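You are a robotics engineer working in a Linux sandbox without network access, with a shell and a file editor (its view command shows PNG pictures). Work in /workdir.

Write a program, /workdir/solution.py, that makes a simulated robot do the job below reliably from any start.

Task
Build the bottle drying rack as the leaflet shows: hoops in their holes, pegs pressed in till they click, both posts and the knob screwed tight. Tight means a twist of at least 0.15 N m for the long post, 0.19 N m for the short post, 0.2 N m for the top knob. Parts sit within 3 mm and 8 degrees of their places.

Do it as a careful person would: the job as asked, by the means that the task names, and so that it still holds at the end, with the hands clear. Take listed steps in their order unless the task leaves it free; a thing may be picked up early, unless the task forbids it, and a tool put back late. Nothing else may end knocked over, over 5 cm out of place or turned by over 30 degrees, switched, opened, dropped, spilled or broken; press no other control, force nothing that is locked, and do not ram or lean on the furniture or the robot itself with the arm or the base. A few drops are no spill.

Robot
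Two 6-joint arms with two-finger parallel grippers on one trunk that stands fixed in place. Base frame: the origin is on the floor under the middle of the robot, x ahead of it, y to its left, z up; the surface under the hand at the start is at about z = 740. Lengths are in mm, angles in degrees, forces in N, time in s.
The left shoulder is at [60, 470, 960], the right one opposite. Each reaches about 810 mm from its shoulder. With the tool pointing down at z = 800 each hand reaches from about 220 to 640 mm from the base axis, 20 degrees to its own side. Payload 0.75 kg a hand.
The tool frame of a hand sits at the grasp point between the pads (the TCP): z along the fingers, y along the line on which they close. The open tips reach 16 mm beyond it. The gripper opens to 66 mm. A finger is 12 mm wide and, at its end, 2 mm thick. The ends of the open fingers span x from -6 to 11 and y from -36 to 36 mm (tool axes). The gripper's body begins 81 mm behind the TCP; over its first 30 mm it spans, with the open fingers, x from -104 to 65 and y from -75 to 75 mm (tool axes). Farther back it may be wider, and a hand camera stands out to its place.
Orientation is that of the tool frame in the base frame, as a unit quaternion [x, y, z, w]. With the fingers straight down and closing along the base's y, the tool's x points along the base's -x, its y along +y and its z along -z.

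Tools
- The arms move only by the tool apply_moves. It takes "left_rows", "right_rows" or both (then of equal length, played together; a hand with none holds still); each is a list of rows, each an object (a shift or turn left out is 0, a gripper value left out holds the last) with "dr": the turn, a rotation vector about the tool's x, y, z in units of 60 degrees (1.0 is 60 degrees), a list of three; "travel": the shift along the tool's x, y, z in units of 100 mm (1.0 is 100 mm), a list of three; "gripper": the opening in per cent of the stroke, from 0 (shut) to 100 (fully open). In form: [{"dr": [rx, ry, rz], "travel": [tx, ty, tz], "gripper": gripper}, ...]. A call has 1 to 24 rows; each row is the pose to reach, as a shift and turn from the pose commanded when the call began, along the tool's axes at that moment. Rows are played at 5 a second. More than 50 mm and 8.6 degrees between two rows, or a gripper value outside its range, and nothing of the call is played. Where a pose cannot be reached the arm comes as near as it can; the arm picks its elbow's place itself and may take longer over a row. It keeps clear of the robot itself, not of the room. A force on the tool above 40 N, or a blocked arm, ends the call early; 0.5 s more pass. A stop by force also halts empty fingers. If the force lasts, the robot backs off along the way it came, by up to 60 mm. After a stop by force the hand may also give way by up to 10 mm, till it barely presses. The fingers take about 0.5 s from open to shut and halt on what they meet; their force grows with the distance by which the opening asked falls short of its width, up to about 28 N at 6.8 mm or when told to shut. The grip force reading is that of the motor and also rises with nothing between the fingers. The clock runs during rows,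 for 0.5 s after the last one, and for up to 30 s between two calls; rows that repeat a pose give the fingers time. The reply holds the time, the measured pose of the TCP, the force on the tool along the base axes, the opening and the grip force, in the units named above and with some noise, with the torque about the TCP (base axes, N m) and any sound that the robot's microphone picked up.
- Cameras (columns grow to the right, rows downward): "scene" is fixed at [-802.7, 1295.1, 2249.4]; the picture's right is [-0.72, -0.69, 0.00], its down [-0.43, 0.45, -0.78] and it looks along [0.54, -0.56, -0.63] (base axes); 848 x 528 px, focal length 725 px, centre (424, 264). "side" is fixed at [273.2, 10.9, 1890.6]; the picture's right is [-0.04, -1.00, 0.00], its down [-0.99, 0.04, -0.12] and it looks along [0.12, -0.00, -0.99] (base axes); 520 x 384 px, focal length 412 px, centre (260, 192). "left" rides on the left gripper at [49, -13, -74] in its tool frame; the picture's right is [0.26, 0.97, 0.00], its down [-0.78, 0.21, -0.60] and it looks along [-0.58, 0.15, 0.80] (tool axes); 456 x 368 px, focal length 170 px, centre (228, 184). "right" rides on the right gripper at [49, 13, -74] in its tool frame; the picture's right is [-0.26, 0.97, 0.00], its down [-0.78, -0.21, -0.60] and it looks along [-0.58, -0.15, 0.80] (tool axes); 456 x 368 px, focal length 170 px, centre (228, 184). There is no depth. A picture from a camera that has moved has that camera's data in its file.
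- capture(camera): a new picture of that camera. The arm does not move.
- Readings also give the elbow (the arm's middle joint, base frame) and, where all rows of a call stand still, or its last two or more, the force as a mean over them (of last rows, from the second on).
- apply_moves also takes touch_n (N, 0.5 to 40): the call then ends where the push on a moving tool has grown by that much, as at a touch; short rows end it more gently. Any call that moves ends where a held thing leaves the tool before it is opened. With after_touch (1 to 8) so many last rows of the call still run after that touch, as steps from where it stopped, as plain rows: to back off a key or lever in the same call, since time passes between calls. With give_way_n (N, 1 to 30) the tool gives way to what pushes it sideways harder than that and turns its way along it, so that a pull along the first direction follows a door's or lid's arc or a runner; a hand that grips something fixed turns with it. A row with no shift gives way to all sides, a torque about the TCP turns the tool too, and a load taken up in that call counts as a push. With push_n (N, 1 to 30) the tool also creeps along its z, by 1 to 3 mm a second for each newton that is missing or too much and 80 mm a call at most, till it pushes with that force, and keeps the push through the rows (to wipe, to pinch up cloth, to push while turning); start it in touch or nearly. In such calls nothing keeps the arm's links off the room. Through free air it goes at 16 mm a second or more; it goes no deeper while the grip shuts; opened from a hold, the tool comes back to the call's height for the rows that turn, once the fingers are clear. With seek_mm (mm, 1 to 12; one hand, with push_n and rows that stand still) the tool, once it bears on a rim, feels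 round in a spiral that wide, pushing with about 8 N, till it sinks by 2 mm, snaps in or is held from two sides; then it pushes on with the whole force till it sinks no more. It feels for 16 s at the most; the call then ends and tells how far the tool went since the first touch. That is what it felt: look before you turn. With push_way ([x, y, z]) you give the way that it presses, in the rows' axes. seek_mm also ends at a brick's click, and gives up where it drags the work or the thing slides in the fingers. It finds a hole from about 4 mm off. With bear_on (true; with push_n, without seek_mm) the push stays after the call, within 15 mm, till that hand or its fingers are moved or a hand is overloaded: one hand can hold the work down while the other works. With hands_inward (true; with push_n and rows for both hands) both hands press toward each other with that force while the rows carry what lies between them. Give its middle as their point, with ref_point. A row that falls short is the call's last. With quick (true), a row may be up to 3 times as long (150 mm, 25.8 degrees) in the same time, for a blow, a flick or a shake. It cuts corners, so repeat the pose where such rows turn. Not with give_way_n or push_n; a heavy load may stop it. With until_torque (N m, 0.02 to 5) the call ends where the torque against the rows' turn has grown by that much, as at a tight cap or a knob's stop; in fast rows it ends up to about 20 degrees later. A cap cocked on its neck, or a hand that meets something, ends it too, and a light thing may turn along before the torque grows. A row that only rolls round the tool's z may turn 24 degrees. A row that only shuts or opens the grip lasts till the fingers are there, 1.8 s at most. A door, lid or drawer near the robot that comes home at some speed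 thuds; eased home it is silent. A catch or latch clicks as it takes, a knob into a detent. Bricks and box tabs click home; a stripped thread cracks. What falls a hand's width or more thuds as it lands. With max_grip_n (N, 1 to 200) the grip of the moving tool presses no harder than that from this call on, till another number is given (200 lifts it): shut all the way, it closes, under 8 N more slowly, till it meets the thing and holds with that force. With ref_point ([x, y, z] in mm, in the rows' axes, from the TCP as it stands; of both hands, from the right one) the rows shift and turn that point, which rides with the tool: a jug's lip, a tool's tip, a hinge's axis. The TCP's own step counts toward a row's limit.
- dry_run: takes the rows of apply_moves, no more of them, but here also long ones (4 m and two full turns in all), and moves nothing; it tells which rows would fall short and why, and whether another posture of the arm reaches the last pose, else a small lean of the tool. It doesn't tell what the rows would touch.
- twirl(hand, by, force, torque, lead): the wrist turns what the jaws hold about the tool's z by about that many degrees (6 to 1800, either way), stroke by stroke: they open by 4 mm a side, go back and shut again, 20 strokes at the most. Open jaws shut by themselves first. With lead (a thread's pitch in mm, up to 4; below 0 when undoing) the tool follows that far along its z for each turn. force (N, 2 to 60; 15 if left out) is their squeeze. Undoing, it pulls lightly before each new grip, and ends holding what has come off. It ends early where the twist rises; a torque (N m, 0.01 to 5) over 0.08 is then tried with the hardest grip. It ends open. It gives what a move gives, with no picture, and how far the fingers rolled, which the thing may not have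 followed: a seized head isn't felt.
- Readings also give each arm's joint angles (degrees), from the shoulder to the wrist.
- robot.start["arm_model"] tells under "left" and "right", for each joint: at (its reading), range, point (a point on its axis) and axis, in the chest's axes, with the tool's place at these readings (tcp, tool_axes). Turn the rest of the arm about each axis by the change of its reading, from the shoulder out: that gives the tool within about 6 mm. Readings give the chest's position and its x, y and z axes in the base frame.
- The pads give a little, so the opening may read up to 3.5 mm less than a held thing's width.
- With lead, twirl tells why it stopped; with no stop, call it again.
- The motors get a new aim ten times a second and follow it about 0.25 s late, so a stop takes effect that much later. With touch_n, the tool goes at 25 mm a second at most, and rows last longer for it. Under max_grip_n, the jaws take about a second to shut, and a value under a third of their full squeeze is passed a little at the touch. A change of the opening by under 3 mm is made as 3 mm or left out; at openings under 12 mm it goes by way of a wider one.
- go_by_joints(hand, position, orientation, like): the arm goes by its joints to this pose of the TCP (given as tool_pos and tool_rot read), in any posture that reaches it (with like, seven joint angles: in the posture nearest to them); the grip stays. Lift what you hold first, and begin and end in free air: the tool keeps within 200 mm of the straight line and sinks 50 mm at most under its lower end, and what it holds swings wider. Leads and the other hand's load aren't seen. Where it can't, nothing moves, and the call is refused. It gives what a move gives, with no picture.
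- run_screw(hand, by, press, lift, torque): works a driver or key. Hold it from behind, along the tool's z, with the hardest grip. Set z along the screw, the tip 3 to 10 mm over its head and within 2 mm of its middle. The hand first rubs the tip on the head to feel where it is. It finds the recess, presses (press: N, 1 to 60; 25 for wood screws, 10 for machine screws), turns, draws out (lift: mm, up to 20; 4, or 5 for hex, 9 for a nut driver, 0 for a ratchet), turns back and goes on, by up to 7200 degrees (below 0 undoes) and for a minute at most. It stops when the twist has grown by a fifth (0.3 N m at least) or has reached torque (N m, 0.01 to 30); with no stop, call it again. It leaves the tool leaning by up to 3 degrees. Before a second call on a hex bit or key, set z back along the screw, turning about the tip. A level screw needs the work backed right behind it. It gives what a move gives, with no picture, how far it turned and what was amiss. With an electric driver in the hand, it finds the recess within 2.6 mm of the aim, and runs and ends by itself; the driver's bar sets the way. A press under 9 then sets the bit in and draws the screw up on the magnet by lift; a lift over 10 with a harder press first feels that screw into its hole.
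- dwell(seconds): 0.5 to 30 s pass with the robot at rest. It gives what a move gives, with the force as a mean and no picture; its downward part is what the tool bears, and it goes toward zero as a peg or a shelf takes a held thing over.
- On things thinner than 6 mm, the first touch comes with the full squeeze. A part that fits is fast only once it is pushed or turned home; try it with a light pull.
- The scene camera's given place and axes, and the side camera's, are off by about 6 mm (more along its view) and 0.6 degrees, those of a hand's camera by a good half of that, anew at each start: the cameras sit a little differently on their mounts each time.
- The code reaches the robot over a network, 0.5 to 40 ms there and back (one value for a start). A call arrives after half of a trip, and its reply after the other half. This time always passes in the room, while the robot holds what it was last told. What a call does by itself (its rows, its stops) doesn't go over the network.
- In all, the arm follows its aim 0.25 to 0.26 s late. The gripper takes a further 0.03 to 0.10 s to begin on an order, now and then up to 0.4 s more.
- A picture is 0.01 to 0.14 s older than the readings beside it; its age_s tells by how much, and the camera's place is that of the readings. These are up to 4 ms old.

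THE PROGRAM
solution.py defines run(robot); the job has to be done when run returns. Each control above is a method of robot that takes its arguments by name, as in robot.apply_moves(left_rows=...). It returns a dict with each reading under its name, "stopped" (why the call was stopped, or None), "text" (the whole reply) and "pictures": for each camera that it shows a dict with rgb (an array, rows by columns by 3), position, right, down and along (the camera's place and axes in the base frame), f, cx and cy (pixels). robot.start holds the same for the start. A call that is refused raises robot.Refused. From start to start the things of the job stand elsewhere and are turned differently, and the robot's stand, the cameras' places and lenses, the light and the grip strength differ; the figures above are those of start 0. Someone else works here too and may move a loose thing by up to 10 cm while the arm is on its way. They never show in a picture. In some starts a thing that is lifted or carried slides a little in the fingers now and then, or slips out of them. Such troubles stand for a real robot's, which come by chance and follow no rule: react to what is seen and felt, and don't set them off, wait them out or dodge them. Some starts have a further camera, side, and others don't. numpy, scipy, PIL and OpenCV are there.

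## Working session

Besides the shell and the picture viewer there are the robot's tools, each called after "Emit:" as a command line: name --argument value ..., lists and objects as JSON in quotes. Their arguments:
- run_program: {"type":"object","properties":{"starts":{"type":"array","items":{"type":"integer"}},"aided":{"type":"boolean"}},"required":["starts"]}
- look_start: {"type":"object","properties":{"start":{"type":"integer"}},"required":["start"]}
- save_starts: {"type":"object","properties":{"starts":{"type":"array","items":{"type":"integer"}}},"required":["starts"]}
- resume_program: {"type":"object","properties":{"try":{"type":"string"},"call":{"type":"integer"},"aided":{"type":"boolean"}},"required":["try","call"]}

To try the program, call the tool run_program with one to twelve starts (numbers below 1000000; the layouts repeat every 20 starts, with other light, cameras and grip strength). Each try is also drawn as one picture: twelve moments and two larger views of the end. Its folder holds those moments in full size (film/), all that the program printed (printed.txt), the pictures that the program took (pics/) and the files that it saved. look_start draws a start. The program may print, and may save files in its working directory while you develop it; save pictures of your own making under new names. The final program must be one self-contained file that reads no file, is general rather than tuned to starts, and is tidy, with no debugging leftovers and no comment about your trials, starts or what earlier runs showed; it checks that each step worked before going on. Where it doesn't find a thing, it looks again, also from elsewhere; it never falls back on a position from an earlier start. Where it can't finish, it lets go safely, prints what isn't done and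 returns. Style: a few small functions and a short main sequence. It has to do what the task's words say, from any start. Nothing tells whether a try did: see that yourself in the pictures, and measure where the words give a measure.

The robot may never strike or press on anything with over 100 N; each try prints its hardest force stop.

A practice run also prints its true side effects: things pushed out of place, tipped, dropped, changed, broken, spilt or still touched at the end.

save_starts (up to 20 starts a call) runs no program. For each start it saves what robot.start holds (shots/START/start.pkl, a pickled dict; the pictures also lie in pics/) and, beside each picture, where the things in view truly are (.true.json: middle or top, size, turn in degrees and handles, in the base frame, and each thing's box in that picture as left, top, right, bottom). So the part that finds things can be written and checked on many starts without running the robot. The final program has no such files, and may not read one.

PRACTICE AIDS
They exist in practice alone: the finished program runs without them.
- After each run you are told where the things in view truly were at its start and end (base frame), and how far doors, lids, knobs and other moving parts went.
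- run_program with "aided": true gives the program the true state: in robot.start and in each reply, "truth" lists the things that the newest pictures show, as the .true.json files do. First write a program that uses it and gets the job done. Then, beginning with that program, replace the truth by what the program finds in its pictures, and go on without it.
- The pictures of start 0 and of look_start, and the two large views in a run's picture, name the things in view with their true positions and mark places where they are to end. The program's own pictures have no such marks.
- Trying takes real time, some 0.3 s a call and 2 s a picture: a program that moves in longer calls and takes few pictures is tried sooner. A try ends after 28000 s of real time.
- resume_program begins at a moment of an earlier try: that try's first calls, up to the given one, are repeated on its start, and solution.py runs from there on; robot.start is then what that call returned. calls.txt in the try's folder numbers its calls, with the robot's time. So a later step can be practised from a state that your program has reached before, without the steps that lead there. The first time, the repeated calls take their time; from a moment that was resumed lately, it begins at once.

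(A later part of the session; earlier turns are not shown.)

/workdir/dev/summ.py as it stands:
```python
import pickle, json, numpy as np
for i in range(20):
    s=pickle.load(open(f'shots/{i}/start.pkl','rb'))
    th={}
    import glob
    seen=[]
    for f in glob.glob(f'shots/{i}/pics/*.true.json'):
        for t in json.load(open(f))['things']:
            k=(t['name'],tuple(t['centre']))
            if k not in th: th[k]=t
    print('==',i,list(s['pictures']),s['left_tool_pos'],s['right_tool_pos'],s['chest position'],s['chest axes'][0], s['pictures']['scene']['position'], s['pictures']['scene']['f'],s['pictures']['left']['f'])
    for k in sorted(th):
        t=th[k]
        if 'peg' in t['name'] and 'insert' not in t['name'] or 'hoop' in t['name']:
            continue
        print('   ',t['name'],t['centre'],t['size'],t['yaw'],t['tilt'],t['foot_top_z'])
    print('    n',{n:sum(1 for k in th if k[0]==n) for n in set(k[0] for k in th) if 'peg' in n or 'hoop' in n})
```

View /workdir/view/all_side.png

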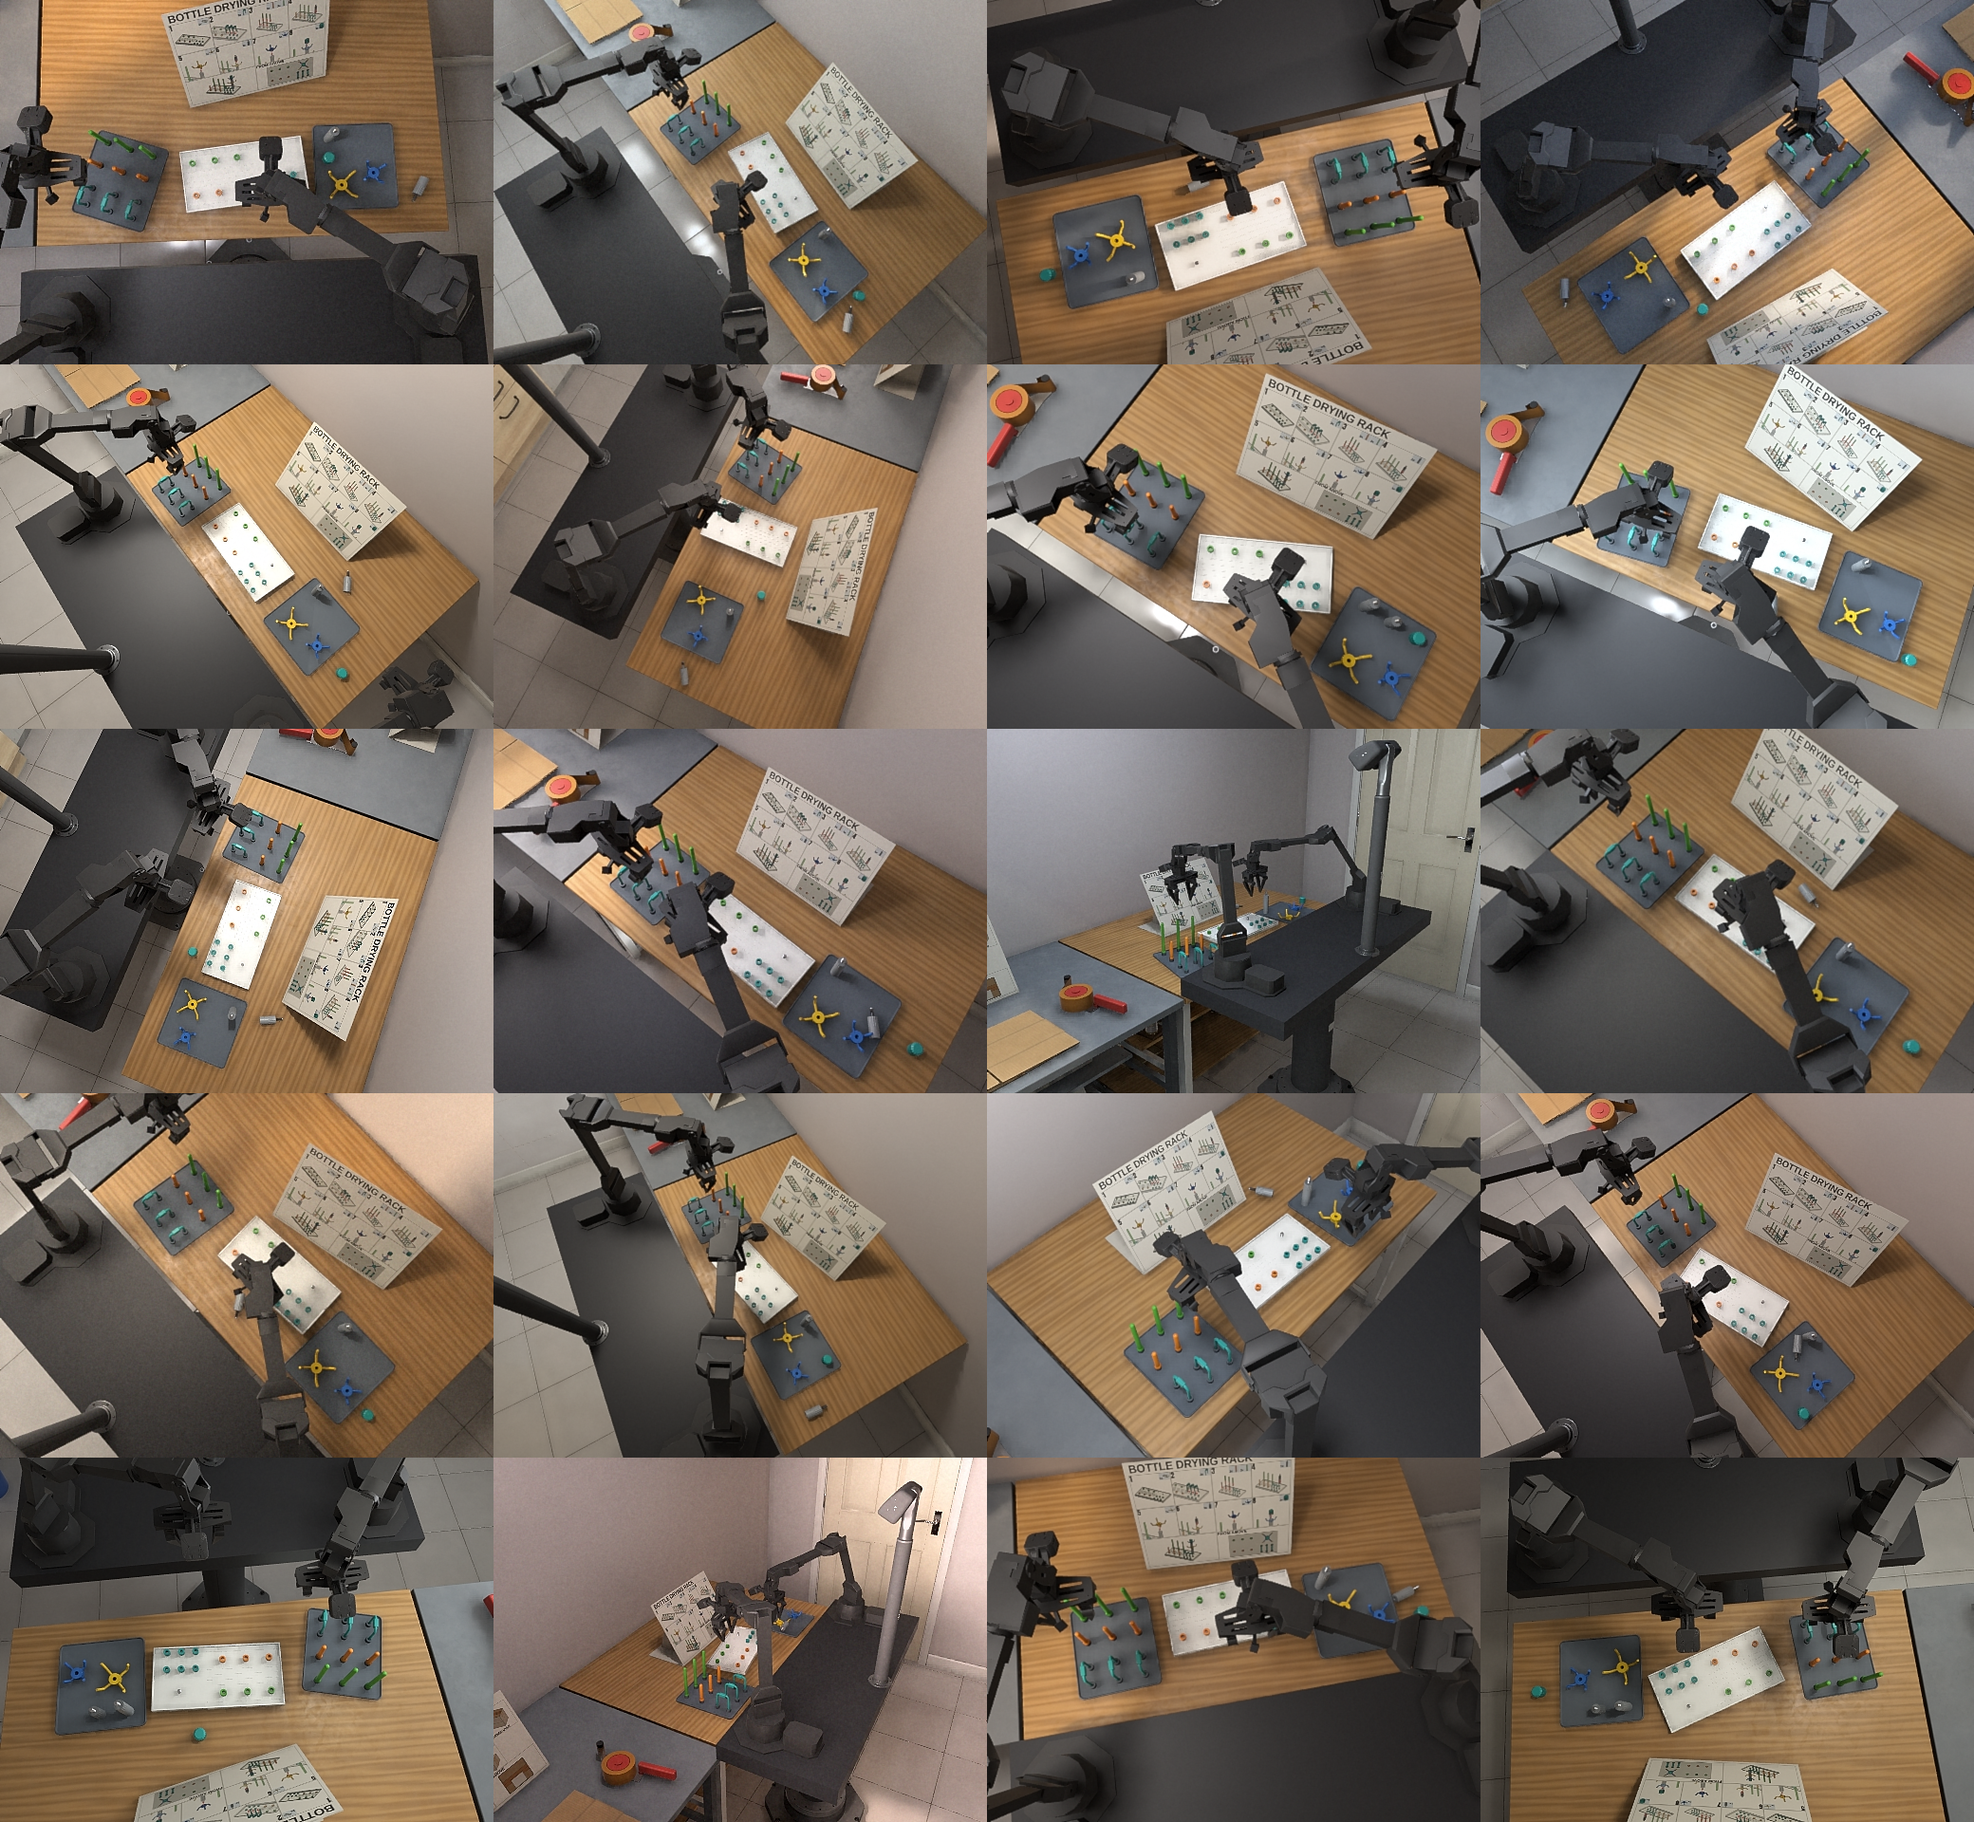

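View /workdir/view/all_scene.png

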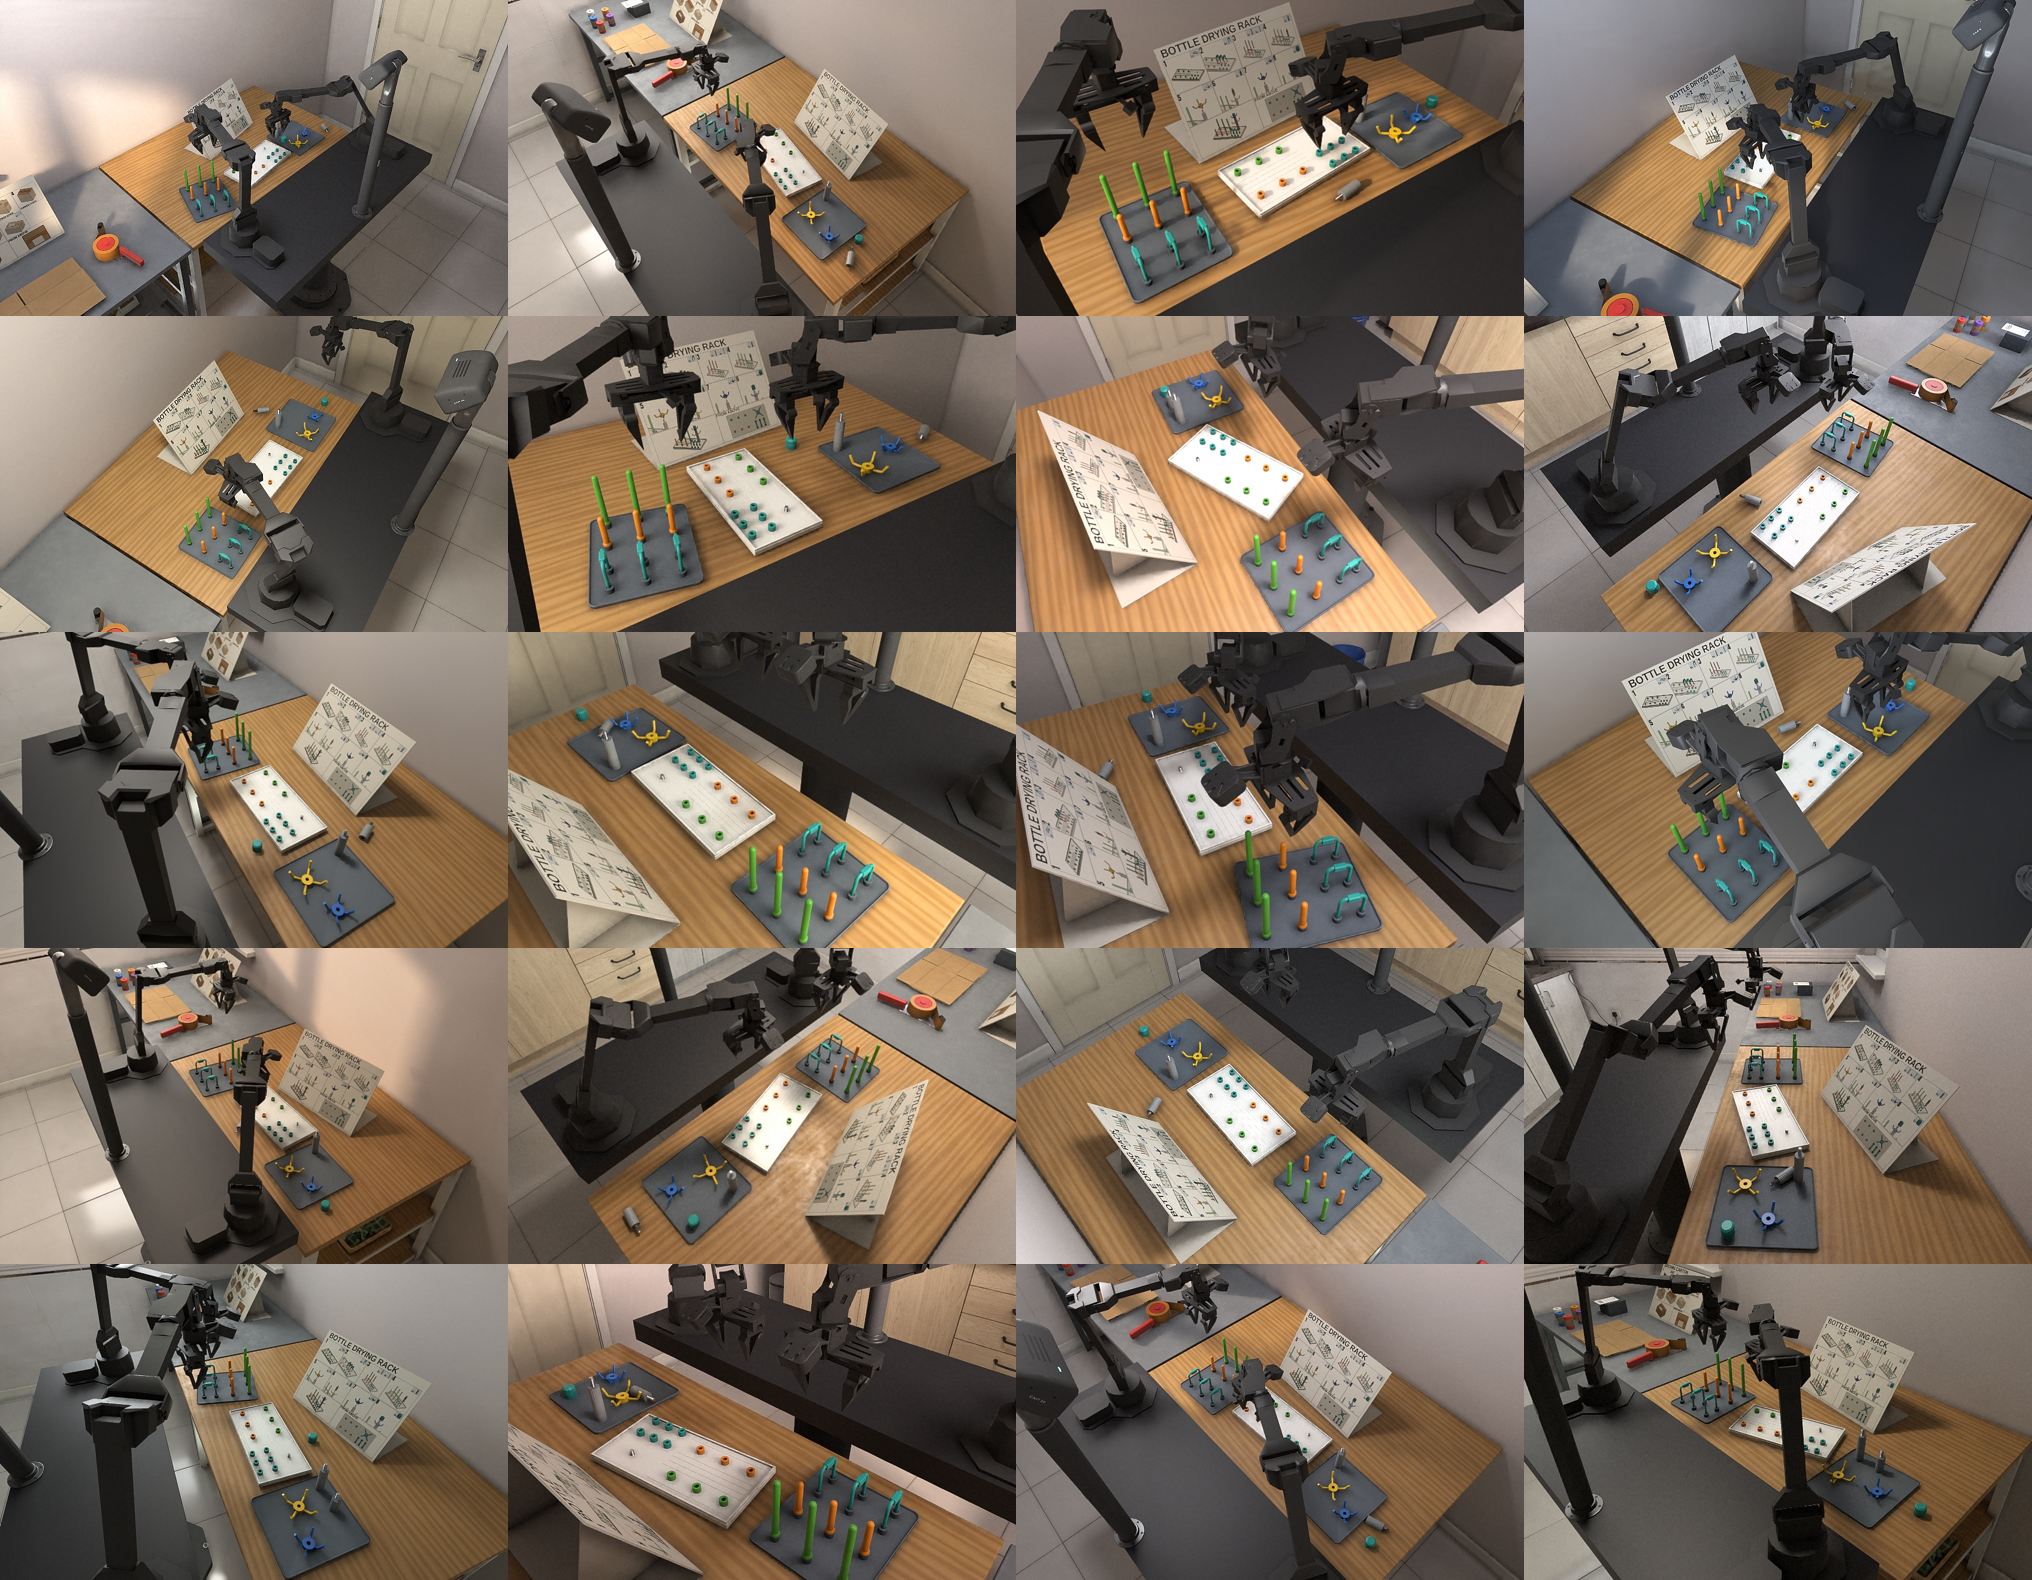

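```bash
cd /workdir; python3 -c "
from PIL import Image
im=Image.open('shots/2/pics/000_scene.png').crop((220,0,520,280)).resize((1200,1120),Image.LANCZOS); im.save('view/a.png')
"
```

```text
(no output)
```

View /workdir/view/a.png

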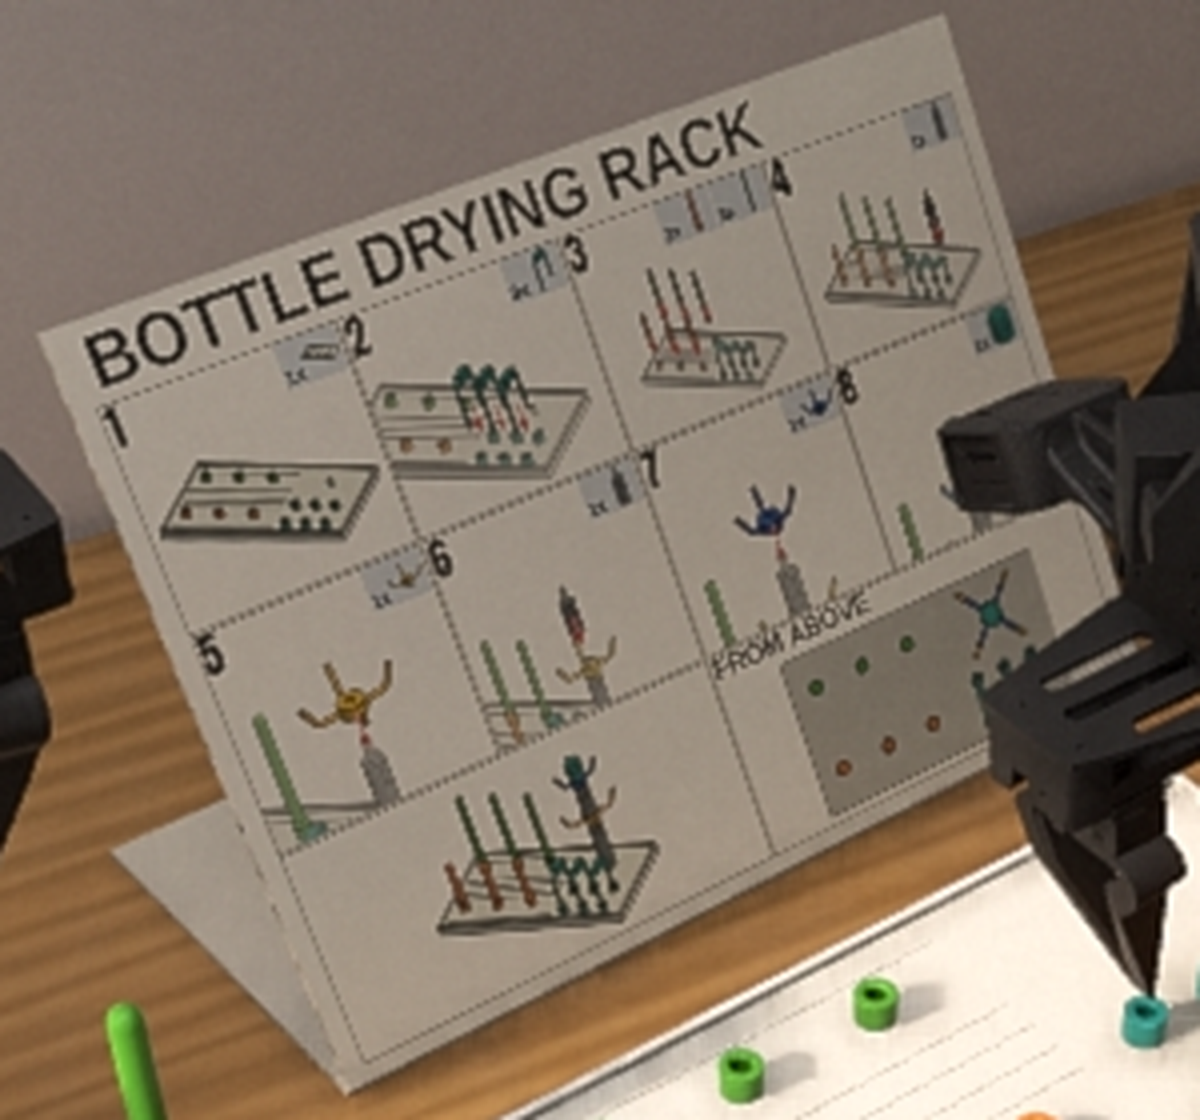

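Emit:
look_start --start 17

```text
t: 0.0
left_tool_pos: [361.3, 209.3, 999.2]
left_tool_rot: [0.001, 1.0, 0.006, -0.009]
left_contact_force: [0.4, 0.2, 1.0]
left_torque: [0.0, 0.0, 0.01]
left_opening: 66.0
left_gripper_force: 0.1
left_joint angles: [40.8, 9.2, 0.0, 90.0, 0.1, 82.1, 40.7]
left_elbow: [141.0, 399.7, 1247.1]
right_tool_pos: [279.9, -68.7, 953.4]
right_tool_rot: [-0.003, 1.0, -0.01, -0.004]
right_contact_force: [0.4, 0.1, 1.3]
right_torque: [0.02, -0.07, -0.01]
right_opening: 66.0
right_gripper_force: 0.1
right_joint angles: [61.3, 22.2, 0.0, 79.8, 0.0, 79.2, 61.0]
right_elbow: [140.8, -322.0, 1215.2]
chest position: [0.1, 0.0, 960.0]
chest axes: [[1.0, 0.0, 0.0], [0.0, 1.0, 0.0], [0.0, 0.0, 1.0]]
pictures: runs/002_start17/pics/000_scene.png, runs/002_start17/pics/000_right.png, runs/002_start17/pics/000_left.png, runs/002_start17/pics/000_side.png
```

View /workdir/runs/002_start17/pics/000_scene.png

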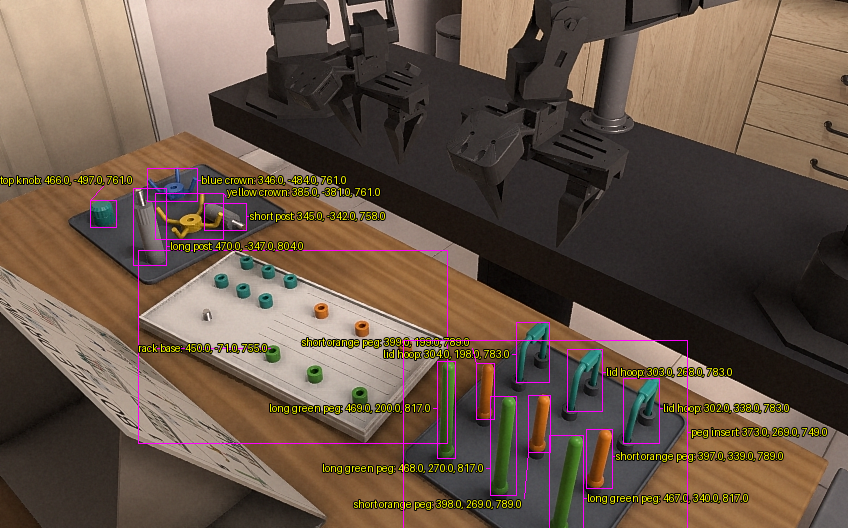

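```bash
cd /workdir; python3 -c "
from PIL import Image
im=Image.open('shots/17/pics/000_scene.png').crop((30,100,730,528)).resize((1750,1070),Image.LANCZOS); im.save('view/a.png')
"; ls -R runs
```

```text
runs:
002_start17

runs/002_start17:
pics

runs/002_start17/pics:
000_left.json
000_left.png
000_right.json
000_right.png
000_scene.json
000_scene.png
000_side.json
000_side.png
```

View /workdir/view/a.png

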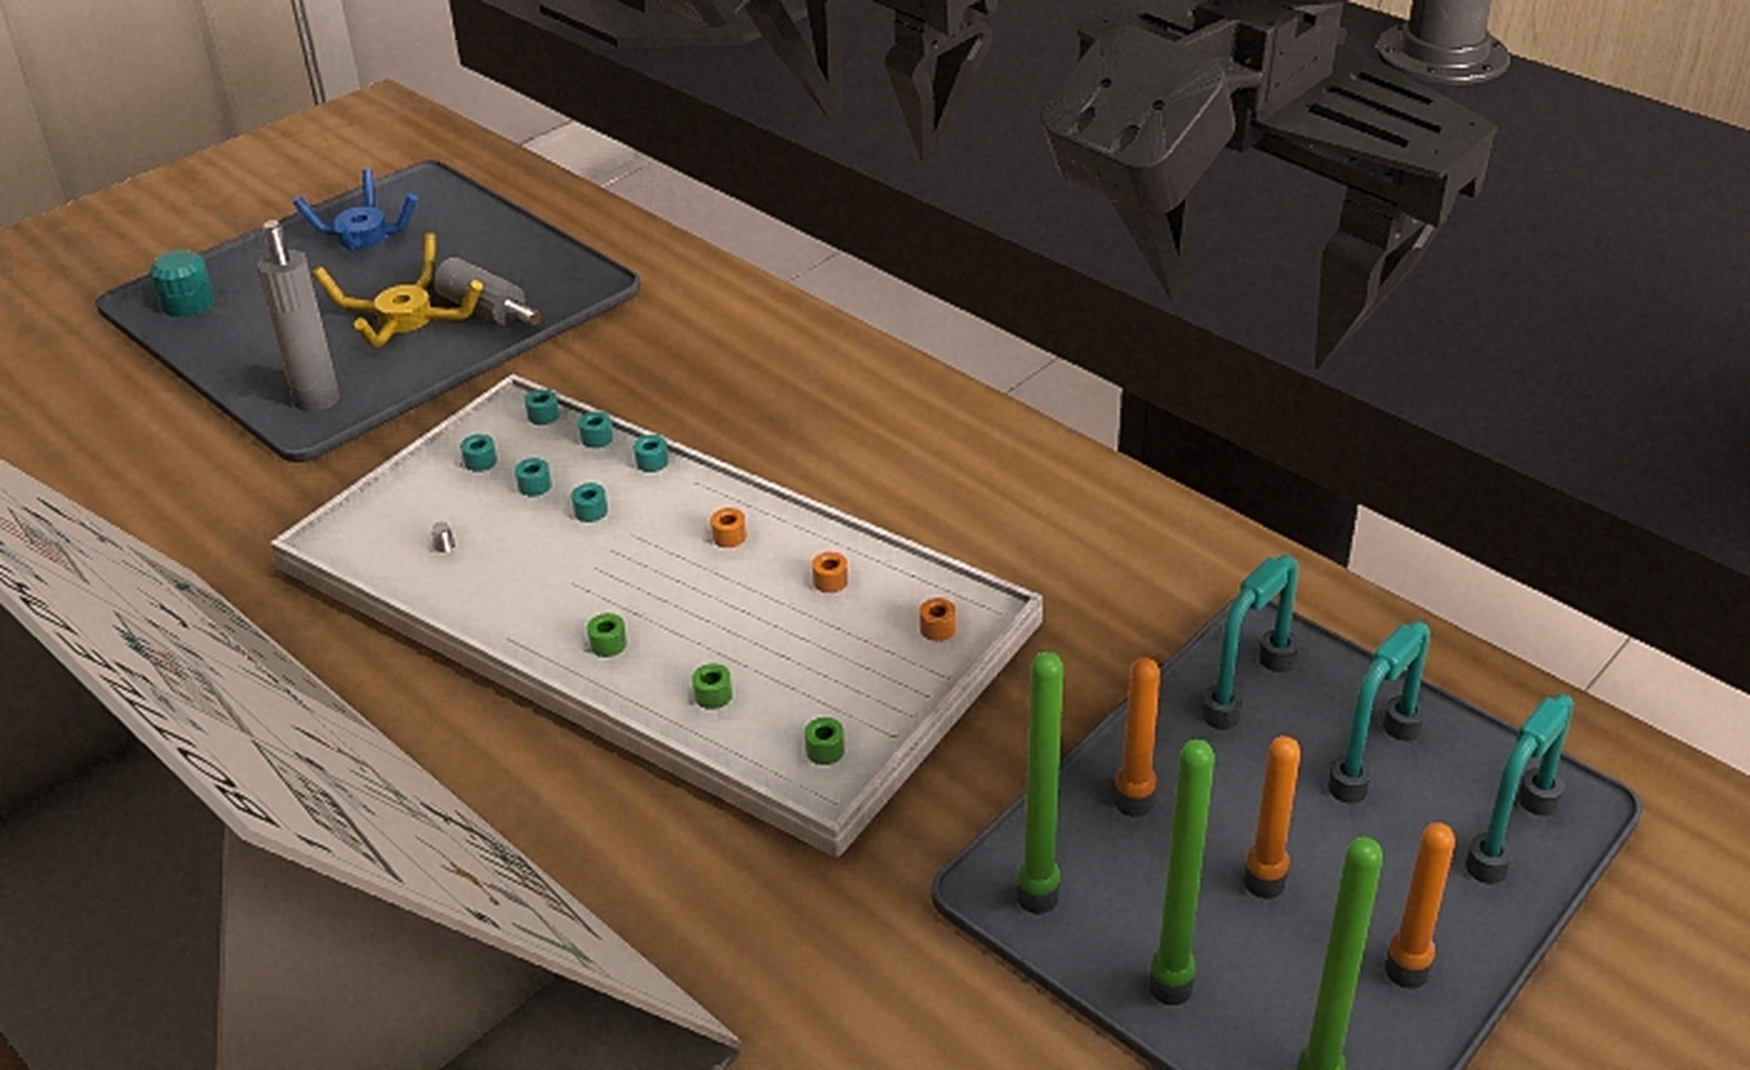

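```bash
cd /workdir
cat > solution.py <<'E'
import numpy as np, pickle, time, os
from scipy.spatial.transform import Rotation as Rot
LOG=[]
def run(robot):
    st={'r':robot.start}
    print(os.getcwd(), os.cpu_count(), os.listdir('.'), [a for a in dir(robot) if not a.startswith('_')])
    def call(name,**k):
        t0=time.time()
        r=getattr(robot,name)(**k); LOG.append((name,k,r))
        if 'left_tool_pos' in r: st['r']=r
        print(name, round(time.time()-t0,2), list(r.get('pictures',{})), r.get('stopped'))
        return r
    def pose(h):
        r=st['r']; return np.array(r[h+'_tool_pos']), Rot.from_quat(r[h+'_tool_rot'])
    def down(yaw,tilt=0):
        return Rot.from_euler('z',yaw,degrees=True)*Rot.from_euler('y',180-tilt,degrees=True)
    def goto(h,p,R):
        p0,R0=pose(h)
        d=R0.inv().apply(np.array(p)-p0); w=(R0.inv()*R).as_rotvec(degrees=True)
        n=int(max(np.linalg.norm(d)/30,np.linalg.norm(w)/8)+1)
        n=min(n,23)
        rows=[{'dr':list(w*(i+1)/n/60),'travel':list(d*(i+1)/n/100)} for i in range(n)]
        r=call('apply_moves',**{h+'_rows':rows+rows[-1:]})
        p1,R1=pose(h)
        print('  err',np.round(p1-p,1),np.round((R1*R.inv()).as_rotvec(degrees=True),2),r[h+'_contact_force'],r[h+'_torque'])
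        return r
    r=goto('right',[400,-20,900],down(30)); print(r['text']); print(r.keys())
    r=call('capture',camera='right'); print(r['text']); print(r.keys()); print(r.get('truth'))
    for p,y in (([420,-60,860],30),([400,-100,830],10),([480,-100,810],45),([400,40,850],60),([400,-300,900],0),([385,-275,830],0),([417,-370,830],0),([363,-499,830],0),([465,-260,900],40),([450,-380,860],60),([350,-450,1000],0)):
        goto('right',p,down(y)); call('capture',camera='right')
    for p,y in (([400,360,980],0),([356,392,880],-19),([400,370,930],-19),([380,100,880],-50),([400,60,830],-50),([420,120,830],-20)):
        goto('left',p,down(y)); call('capture',camera='left')
    goto('left',[350,300,1000],down(0))
    call('capture',camera='scene');call('capture',camera='side')
    pickle.dump(LOG,open('log.pkl','wb'))
E
```

```text
(no output)
```

Emit:
run_program --starts '[0]' --aided true

```text
start 0: the program ran to its end; ended at 34 s after 39 calls; force stops 0; side effects: none; picture: runs/003_start0/film.png
truly, at the start (base frame, mm): rack base middle [428.0, 7.0, 755.0], turned -84.0 degrees; lid hoop middle [379.0, 459.0, 783.0], turned -109.0 degrees; lid hoop middle [356.0, 392.0, 783.0], turned -109.0 degrees; lid hoop middle [333.0, 326.0, 783.0], turned -109.0 degrees; yellow crown middle [385.0, -275.0, 761.0], turned -90.0 degrees; blue crown middle [417.0, -370.0, 761.0], turned 78.0 degrees; long green peg middle [535.0, 405.0, 817.0], turned -109.0 degrees; long green peg middle [512.0, 339.0, 817.0], turned -109.0 degrees; long green peg middle [490.0, 273.0, 817.0], turned -109.0 degrees; short orange peg middle [469.0, 428.0, 789.0], turned -109.0 degrees; short orange peg middle [446.0, 362.0, 789.0], turned -109.0 degrees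; short orange peg middle [423.0, 295.0, 789.0], turned -109.0 degrees; long post middle [525.0, -245.0, 804.0], turned -90.0 degrees; short post middle [363.0, -499.0, 753.0], turned 149.0 degrees; top knob middle [465.0, -241.0, 761.0], turned 119.0 degrees; peg insert middle [422.0, 370.0, 749.0], turned -109.0 degrees
truly, at the end (base frame, mm): rack base middle [428.0, 7.0, 755.0], turned -84.0 degrees; lid hoop middle [379.0, 459.0, 783.0], turned -109.0 degrees; lid hoop middle [356.0, 392.0, 783.0], turned -109.0 degrees; lid hoop middle [333.0, 326.0, 783.0], turned -109.0 degrees; yellow crown middle [385.0, -275.0, 761.0], turned -90.0 degrees; blue crown middle [417.0, -370.0, 761.0], turned 78.0 degrees; long green peg middle [535.0, 405.0, 817.0], turned -109.0 degrees; long green peg middle [512.0, 339.0, 817.0], turned -109.0 degrees; long green peg middle [490.0, 273.0, 817.0], turned -109.0 degrees; short orange peg middle [469.0, 428.0, 789.0], turned -109.0 degrees; short orange peg middle [446.0, 362.0, 789.0], turned -109.0 degrees; short orange peg middle [423.0, 295.0, 789.0], turned -109.0 degrees; long post middle [525.0, -245.0, 804.0], turned -90.0 degrees; short post middle [363.0, -499.0, 753.0], turned 149.0 degrees; top knob middle [465.0, -241.0, 761.0], turned 119.0 degrees; peg insert middle [422.0, 370.0, 749.0], turned -109.0 degrees
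49.0], 'size': [220.0, 255.0, 18.0], 'yaw': -109.0, 'tilt': 0, 'foot_top_z': [740.0, 758.0]}]
apply_moves 1.24 [] None
  err [  1.4   2.  -11.6] [-0.43  0.72 -0.34] [4.6, 5.9, -0.3] [-0.05, 0.05, -0.05]
capture 0.43 ['right'] None
apply_moves 1.07 [] None
  err [1.6 0.3 2.6] [ 0.03 -0.34  1.02] [4.2, 4.6, -1.3] [0.02, 0.06, 0.0]
capture 0.41 ['right'] None
apply_moves 1.05 [] None
  err [-0.1 -2.1  9.5] [ 0.75 -0.31 -0.84] [-4.8, -4.2, -0.2] [0.01, -0.04, -0.03]
capture 0.61 ['right'] None
apply_moves 1.64 [] None
  err [ 13.4 -23.7 -15. ] [-0.08 -0.31 -2.51] [0.4, 1.4, -1.0] [0.01, -0.03, 0.0]
capture 0.46 ['right'] None
apply_moves 2.33 [] None
  err [-0.2  0.   1.4] [0.57 0.46 0.46] [3.6, 2.1, -1.1] [-0.03, 0.06, 0.08]
capture 0.44 ['right'] None
apply_moves 1.07 [] None
  err [ 4.2 -0.7  9.1] [ 0.69 -1.03 -0.57] [0.9, 0.1, 1.9] [-0.02, 0.03, 0.06]
capture 0.36 ['right'] None
apply_moves 0.92 [] None
  err [-1.7  4.4 -1.4] [-0.    0.23  0.11] [-0.9, 0.0, 1.4] [-0.02, 0.02, -0.06]
capture 0.42 ['right'] None
apply_moves 1.02 [] None
  err [ 0.   0.1 -3.1] [0.23 0.69 0.34] [3.4, -0.1, -1.5] [0.03, 0.06, 0.02]
capture 0.39 ['right'] None
apply_moves 2.18 [] None
  err [-3.5 -5.2 -0.7] [-0.87  0.05 -0.74] [-1.8, -2.2, 0.0] [0.0, 0.06, -0.03]
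capture 0.69 ['right'] None
apply_moves 1.72 [] None
  err [ 2.8  4.2 -5.3] [0.24 0.27 0.57] [3.2, 1.4, -1.1] [-0.05, -0.03, -0.01]
capture 0.4 ['right'] None
apply_moves 2.01 [] None
  err [ 1.6 -1.4  2.2] [ 0.46 -0.46  0.46] [2.4, 0.2, 0.3] [0.03, -0.02, 0.03]
capture 0.42 ['right'] None
apply_moves 0.97 [] None
  err [1.9 1.9 6. ] [-0.23 -0.34 -0.  ] [1.0, -0.2, 0.9] [0.04, 0.02, -0.02]
capture 0.85 ['left'] None
apply_moves 0.93 [] None
  err [-0.8 -3.2 -1.5] [-0.06 -0.34 -0.23] [-0.7, -0.7, 1.4] [0.04, 0.02, 0.04]
capture 0.41 ['left'] None
apply_moves 1.14 [] None
  err [-4.1  4.3 -3.7] [0.34 0.64 0.36] [-2.8, 1.4, -0.9] [-0.03, -0.01, -0.02]
capture 0.38 ['left'] None
apply_moves 2.3 [] None
  err [ 3.6  2.  -2.8] [0.66 0.07 0.31] [-2.1, 2.2, -0.4] [-0.01, 0.07, 0.03]
capture 0.6 ['left'] None
apply_moves 1.12 [] None
  err [1.3 0.8 1.3] [ 0.06 -0.15 -0.57] [-2.6, 4.8, -0.5] [0.02, 0.03, -0.05]
capture 0.38 ['left'] None
apply_moves 1.04 [] None
  err [ -2.7  -5.8 -10.6] [ 0.66  0.46 -0.39] [4.0, -3.6, -1.6] [-0.01, -0.03, -0.03]
capture 0.5 ['left'] None
apply_moves 1.8 [] None
  err [-1.5  1.3  4.9] [-1.03 -0.46  0.11] [1.8, -1.6, 1.8] [0.02, -0.05, -0.01]
capture 0.94 ['scene'] None
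capture 0.33 ['side'] None
```

```bash
cd /workdir; ls runs/003_start0 runs/003_start0/pics | head -30; head -c 3500 runs/003_start0/printed.txt; head -5 runs/003_start0/calls.txt
```

```text
runs/003_start0:
calls.txt
film
film.png
log.pkl
pics
printed.txt
solution.py

runs/003_start0/pics:
000_left.json
000_left.png
000_right.json
000_right.png
000_scene.json
000_scene.png
000_side.json
000_side.png
002_right.json
002_right.png
004_right.json
004_right.png
006_right.json
006_right.png
009_right.json
009_right.png
011_right.json
011_right.png
013_right.json
013_right.png
/workdir/runs/003_start0 2 ['.link', 'solution.py', 'printed.txt', 'pics'] ['Refused', 'start']
apply_moves 1.47 [] None
  err [-3.9  0.9  2.2] [ 0.08  0.14 -0.09] [-4.5, -6.3, -0.5] [0.0, -0.04, -0.04]
t: 1.6
left_tool_pos: [391.9, 375.3, 1083.2]
left_tool_rot: [0.0, 1.0, 0.003, -0.01]
left_contact_force: [-0.3, 0.1, 1.2]
left_torque: [0.0, 0.0, 0.03]
left_opening: 65.9
left_gripper_force: 0.0
left_joint angles: [15.9, -1.8, 0.0, 87.8, 0.1, 95.2, 15.8]
left_elbow: [108.0, 456.0, 1262.0]
right_tool_pos: [396.1, -19.1, 902.2]
right_tool_rot: [-0.258, 0.966, 0.001, -0.001]
right_contact_force: [-4.5, -6.3, -0.5]
right_torque: [0.0, -0.04, -0.04]
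right_opening: 65.9
right_gripper_force: 0.2
right_joint angles: [53.2, 48.0, 0.0, 44.8, 0.2, 87.2, 23.3]
right_elbow: [217.1, -259.1, 1116.1]
right joints allow a turn about the tool's z of: [150.0, -190.0]
chest position: [-0.1, -0.1, 959.9]
chest axes: [[1.0, 0.0, 0.0], [0.0, 1.0, 0.0], [0.0, 0.0, 1.0]]
dict_keys(['stopped', 'text', 't', 'left_tool_pos', 'left_tool_rot', 'left_contact_force', 'left_torque', 'left_opening', 'left_gripper_force', 'left_joint angles', 'left_elbow', 'right_tool_pos', 'right_tool_rot', 'right_contact_force', 'right_torque', 'right_opening', 'right_gripper_force', 'right_joint angles', 'right_elbow', "right joints allow a turn about the tool's z of", 'chest position', 'chest axes', 'truth', 'pictures'])
capture 0.71 ['right'] None
taken
dict_keys(['stopped', 'text', 'taken', 'truth', 'pictures'])
[{'name': 'rack base', 'centre': [428.0, 7.0, 755.0], 'size': [360.0, 180.0, 31.0], 'yaw': -84.0, 'tilt': 0, 'foot_top_z': [740.0, 771.0]}, {'name': 'lid hoop', 'centre': [379.0, 459.0, 783.0], 'size': [12.0, 60.0, 75.0], 'yaw': -109.0, 'tilt': 0, 'foot_top_z': [745.0, 820.0]}, {'name': 'lid hoop', 'centre': [356.0, 392.0, 783.0], 'size': [12.0, 60.0, 75.0], 'yaw': -109.0, 'tilt': 0, 'foot_top_z': [745.0, 820.0]}, {'name': 'lid hoop', 'centre': [333.0, 326.0, 783.0], 'size': [12.0, 60.0, 75.0], 'yaw': -109.0, 'tilt': 0, 'foot_top_z': [745.0, 820.0]}, {'name': 'yellow crown', 'centre': [385.0, -275.0, 761.0], 'size': [83.0, 83.0, 32.0], 'yaw': -90.0, 'tilt': 0, 'foot_top_z': [745.0, 777.0]}, {'name': 'blue crown', 'centre': [417.0, -370.0, 761.0], 'size': [63.0, 63.0, 32.0], 'yaw': 78.0, 'tilt': 0, 'foot_top_z': [745.0, 777.0]}, {'name': 'long green peg', 'centre': [535.0, 405.0, 817.0], 'size': [18.0, 18.0, 142.0], 'yaw': -109.0, 'tilt': 0, 'foot_top_z':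 [746.0, 888.0]}, {'name': 'long green peg', 'centre': [512.0, 339.0, 817.0], 'size': [18.0, 18.0, 142.0], 'yaw': -109.0, 'tilt': 0, 'foot_top_z': [746.0, 888.0]}, {'name': 'long green peg', 'centre': [490.0, 273.0, 817.0], 'size': [18.0, 18.0, 142.0], 'yaw': -109.0, 'tilt': 0, 'foot_top_z': [746.0, 888.0]}, {'name': 'short orange peg', 'centre': [469.0, 428.0, 789.0], 'size': [18.0, 18.0, 87.0], 'yaw': -109.0, 'tilt': 0, 'foot_top_z': [746.0, 833.0]}, {'name': 'short orange peg', 'centre': [446.0, 362.0, 789.0], 'size': [18.0, 18.0, 87.0], 'yaw': -109.0, 'tilt': 0, 'foot_top_z': [746.0, 833.0]}, {'name': 'short orange peg', 'centre': [423.0, 295.0, 789.0], 'size': [18.0, 18.0, 87.0], 'yaw': -109.0, 'tilt': 0, 'foot_top_z': [746.0, 833.0]}, {'name': 'long post', 'centre': [525.0, -245.0, 804.0], 'size': [26.0, 26.0, 119.0], 'yaw': -90.0, 'tilt': 0, 'foot_top_z': [745.0, 864.0]}, {'name': 'short post', 'centre': [363.0, -499.0, 753.0], 'size': [26.0, 26.0, 79.0], 'yaw': 149.0, 'tilt': 90, 'foot_top_z': [740.0, 766.0]}, {'name'1 1.6 s apply_moves
2 1.6 s capture
3 2.9 s apply_moves
4 2.9 s capture
5 4.2 s apply_moves
```

```bash
cd /workdir; cat > dev/mont.py <<'E'
import sys
from PIL import Image, ImageDraw
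def mont(files,out,cols=4,scale=1.0,crop=None):
    ims=[Image.open(f).convert('RGB') for f in files]
    if crop: ims=[i.crop(crop) for i in ims]
    w,h=int(ims[0].width*scale),int(ims[0].height*scale)
    M=Image.new('RGB',(w*min(cols,len(ims)),h*((len(ims)+cols-1)//cols)))
    for i,(im,f) in enumerate(zip(ims,files)):
        im=im.resize((w,h),Image.LANCZOS); ImageDraw.Draw(im).text((3,3),f.split('/')[-1],fill=(255,255,0))
        M.paste(im,((i%cols)*w,(i//cols)*h))
    M.save(out)
if __name__=='__main__':
    mont(sys.argv[3:],'/workdir/view/a.png',int(sys.argv[1]),float(sys.argv[2]))
E
python3 dev/mont.py 4 1 $(ls runs/003_start0/pics/*.png | grep -v -e 000_ -e scene -e side | head -16); ls runs/003_start0/pics/*.png | tail -5
```

```text
runs/003_start0/pics/037_left.png
runs/003_start0/pics/039_left.png
runs/003_start0/pics/041_left.png
runs/003_start0/pics/044_scene.png
runs/003_start0/pics/045_side.png
```

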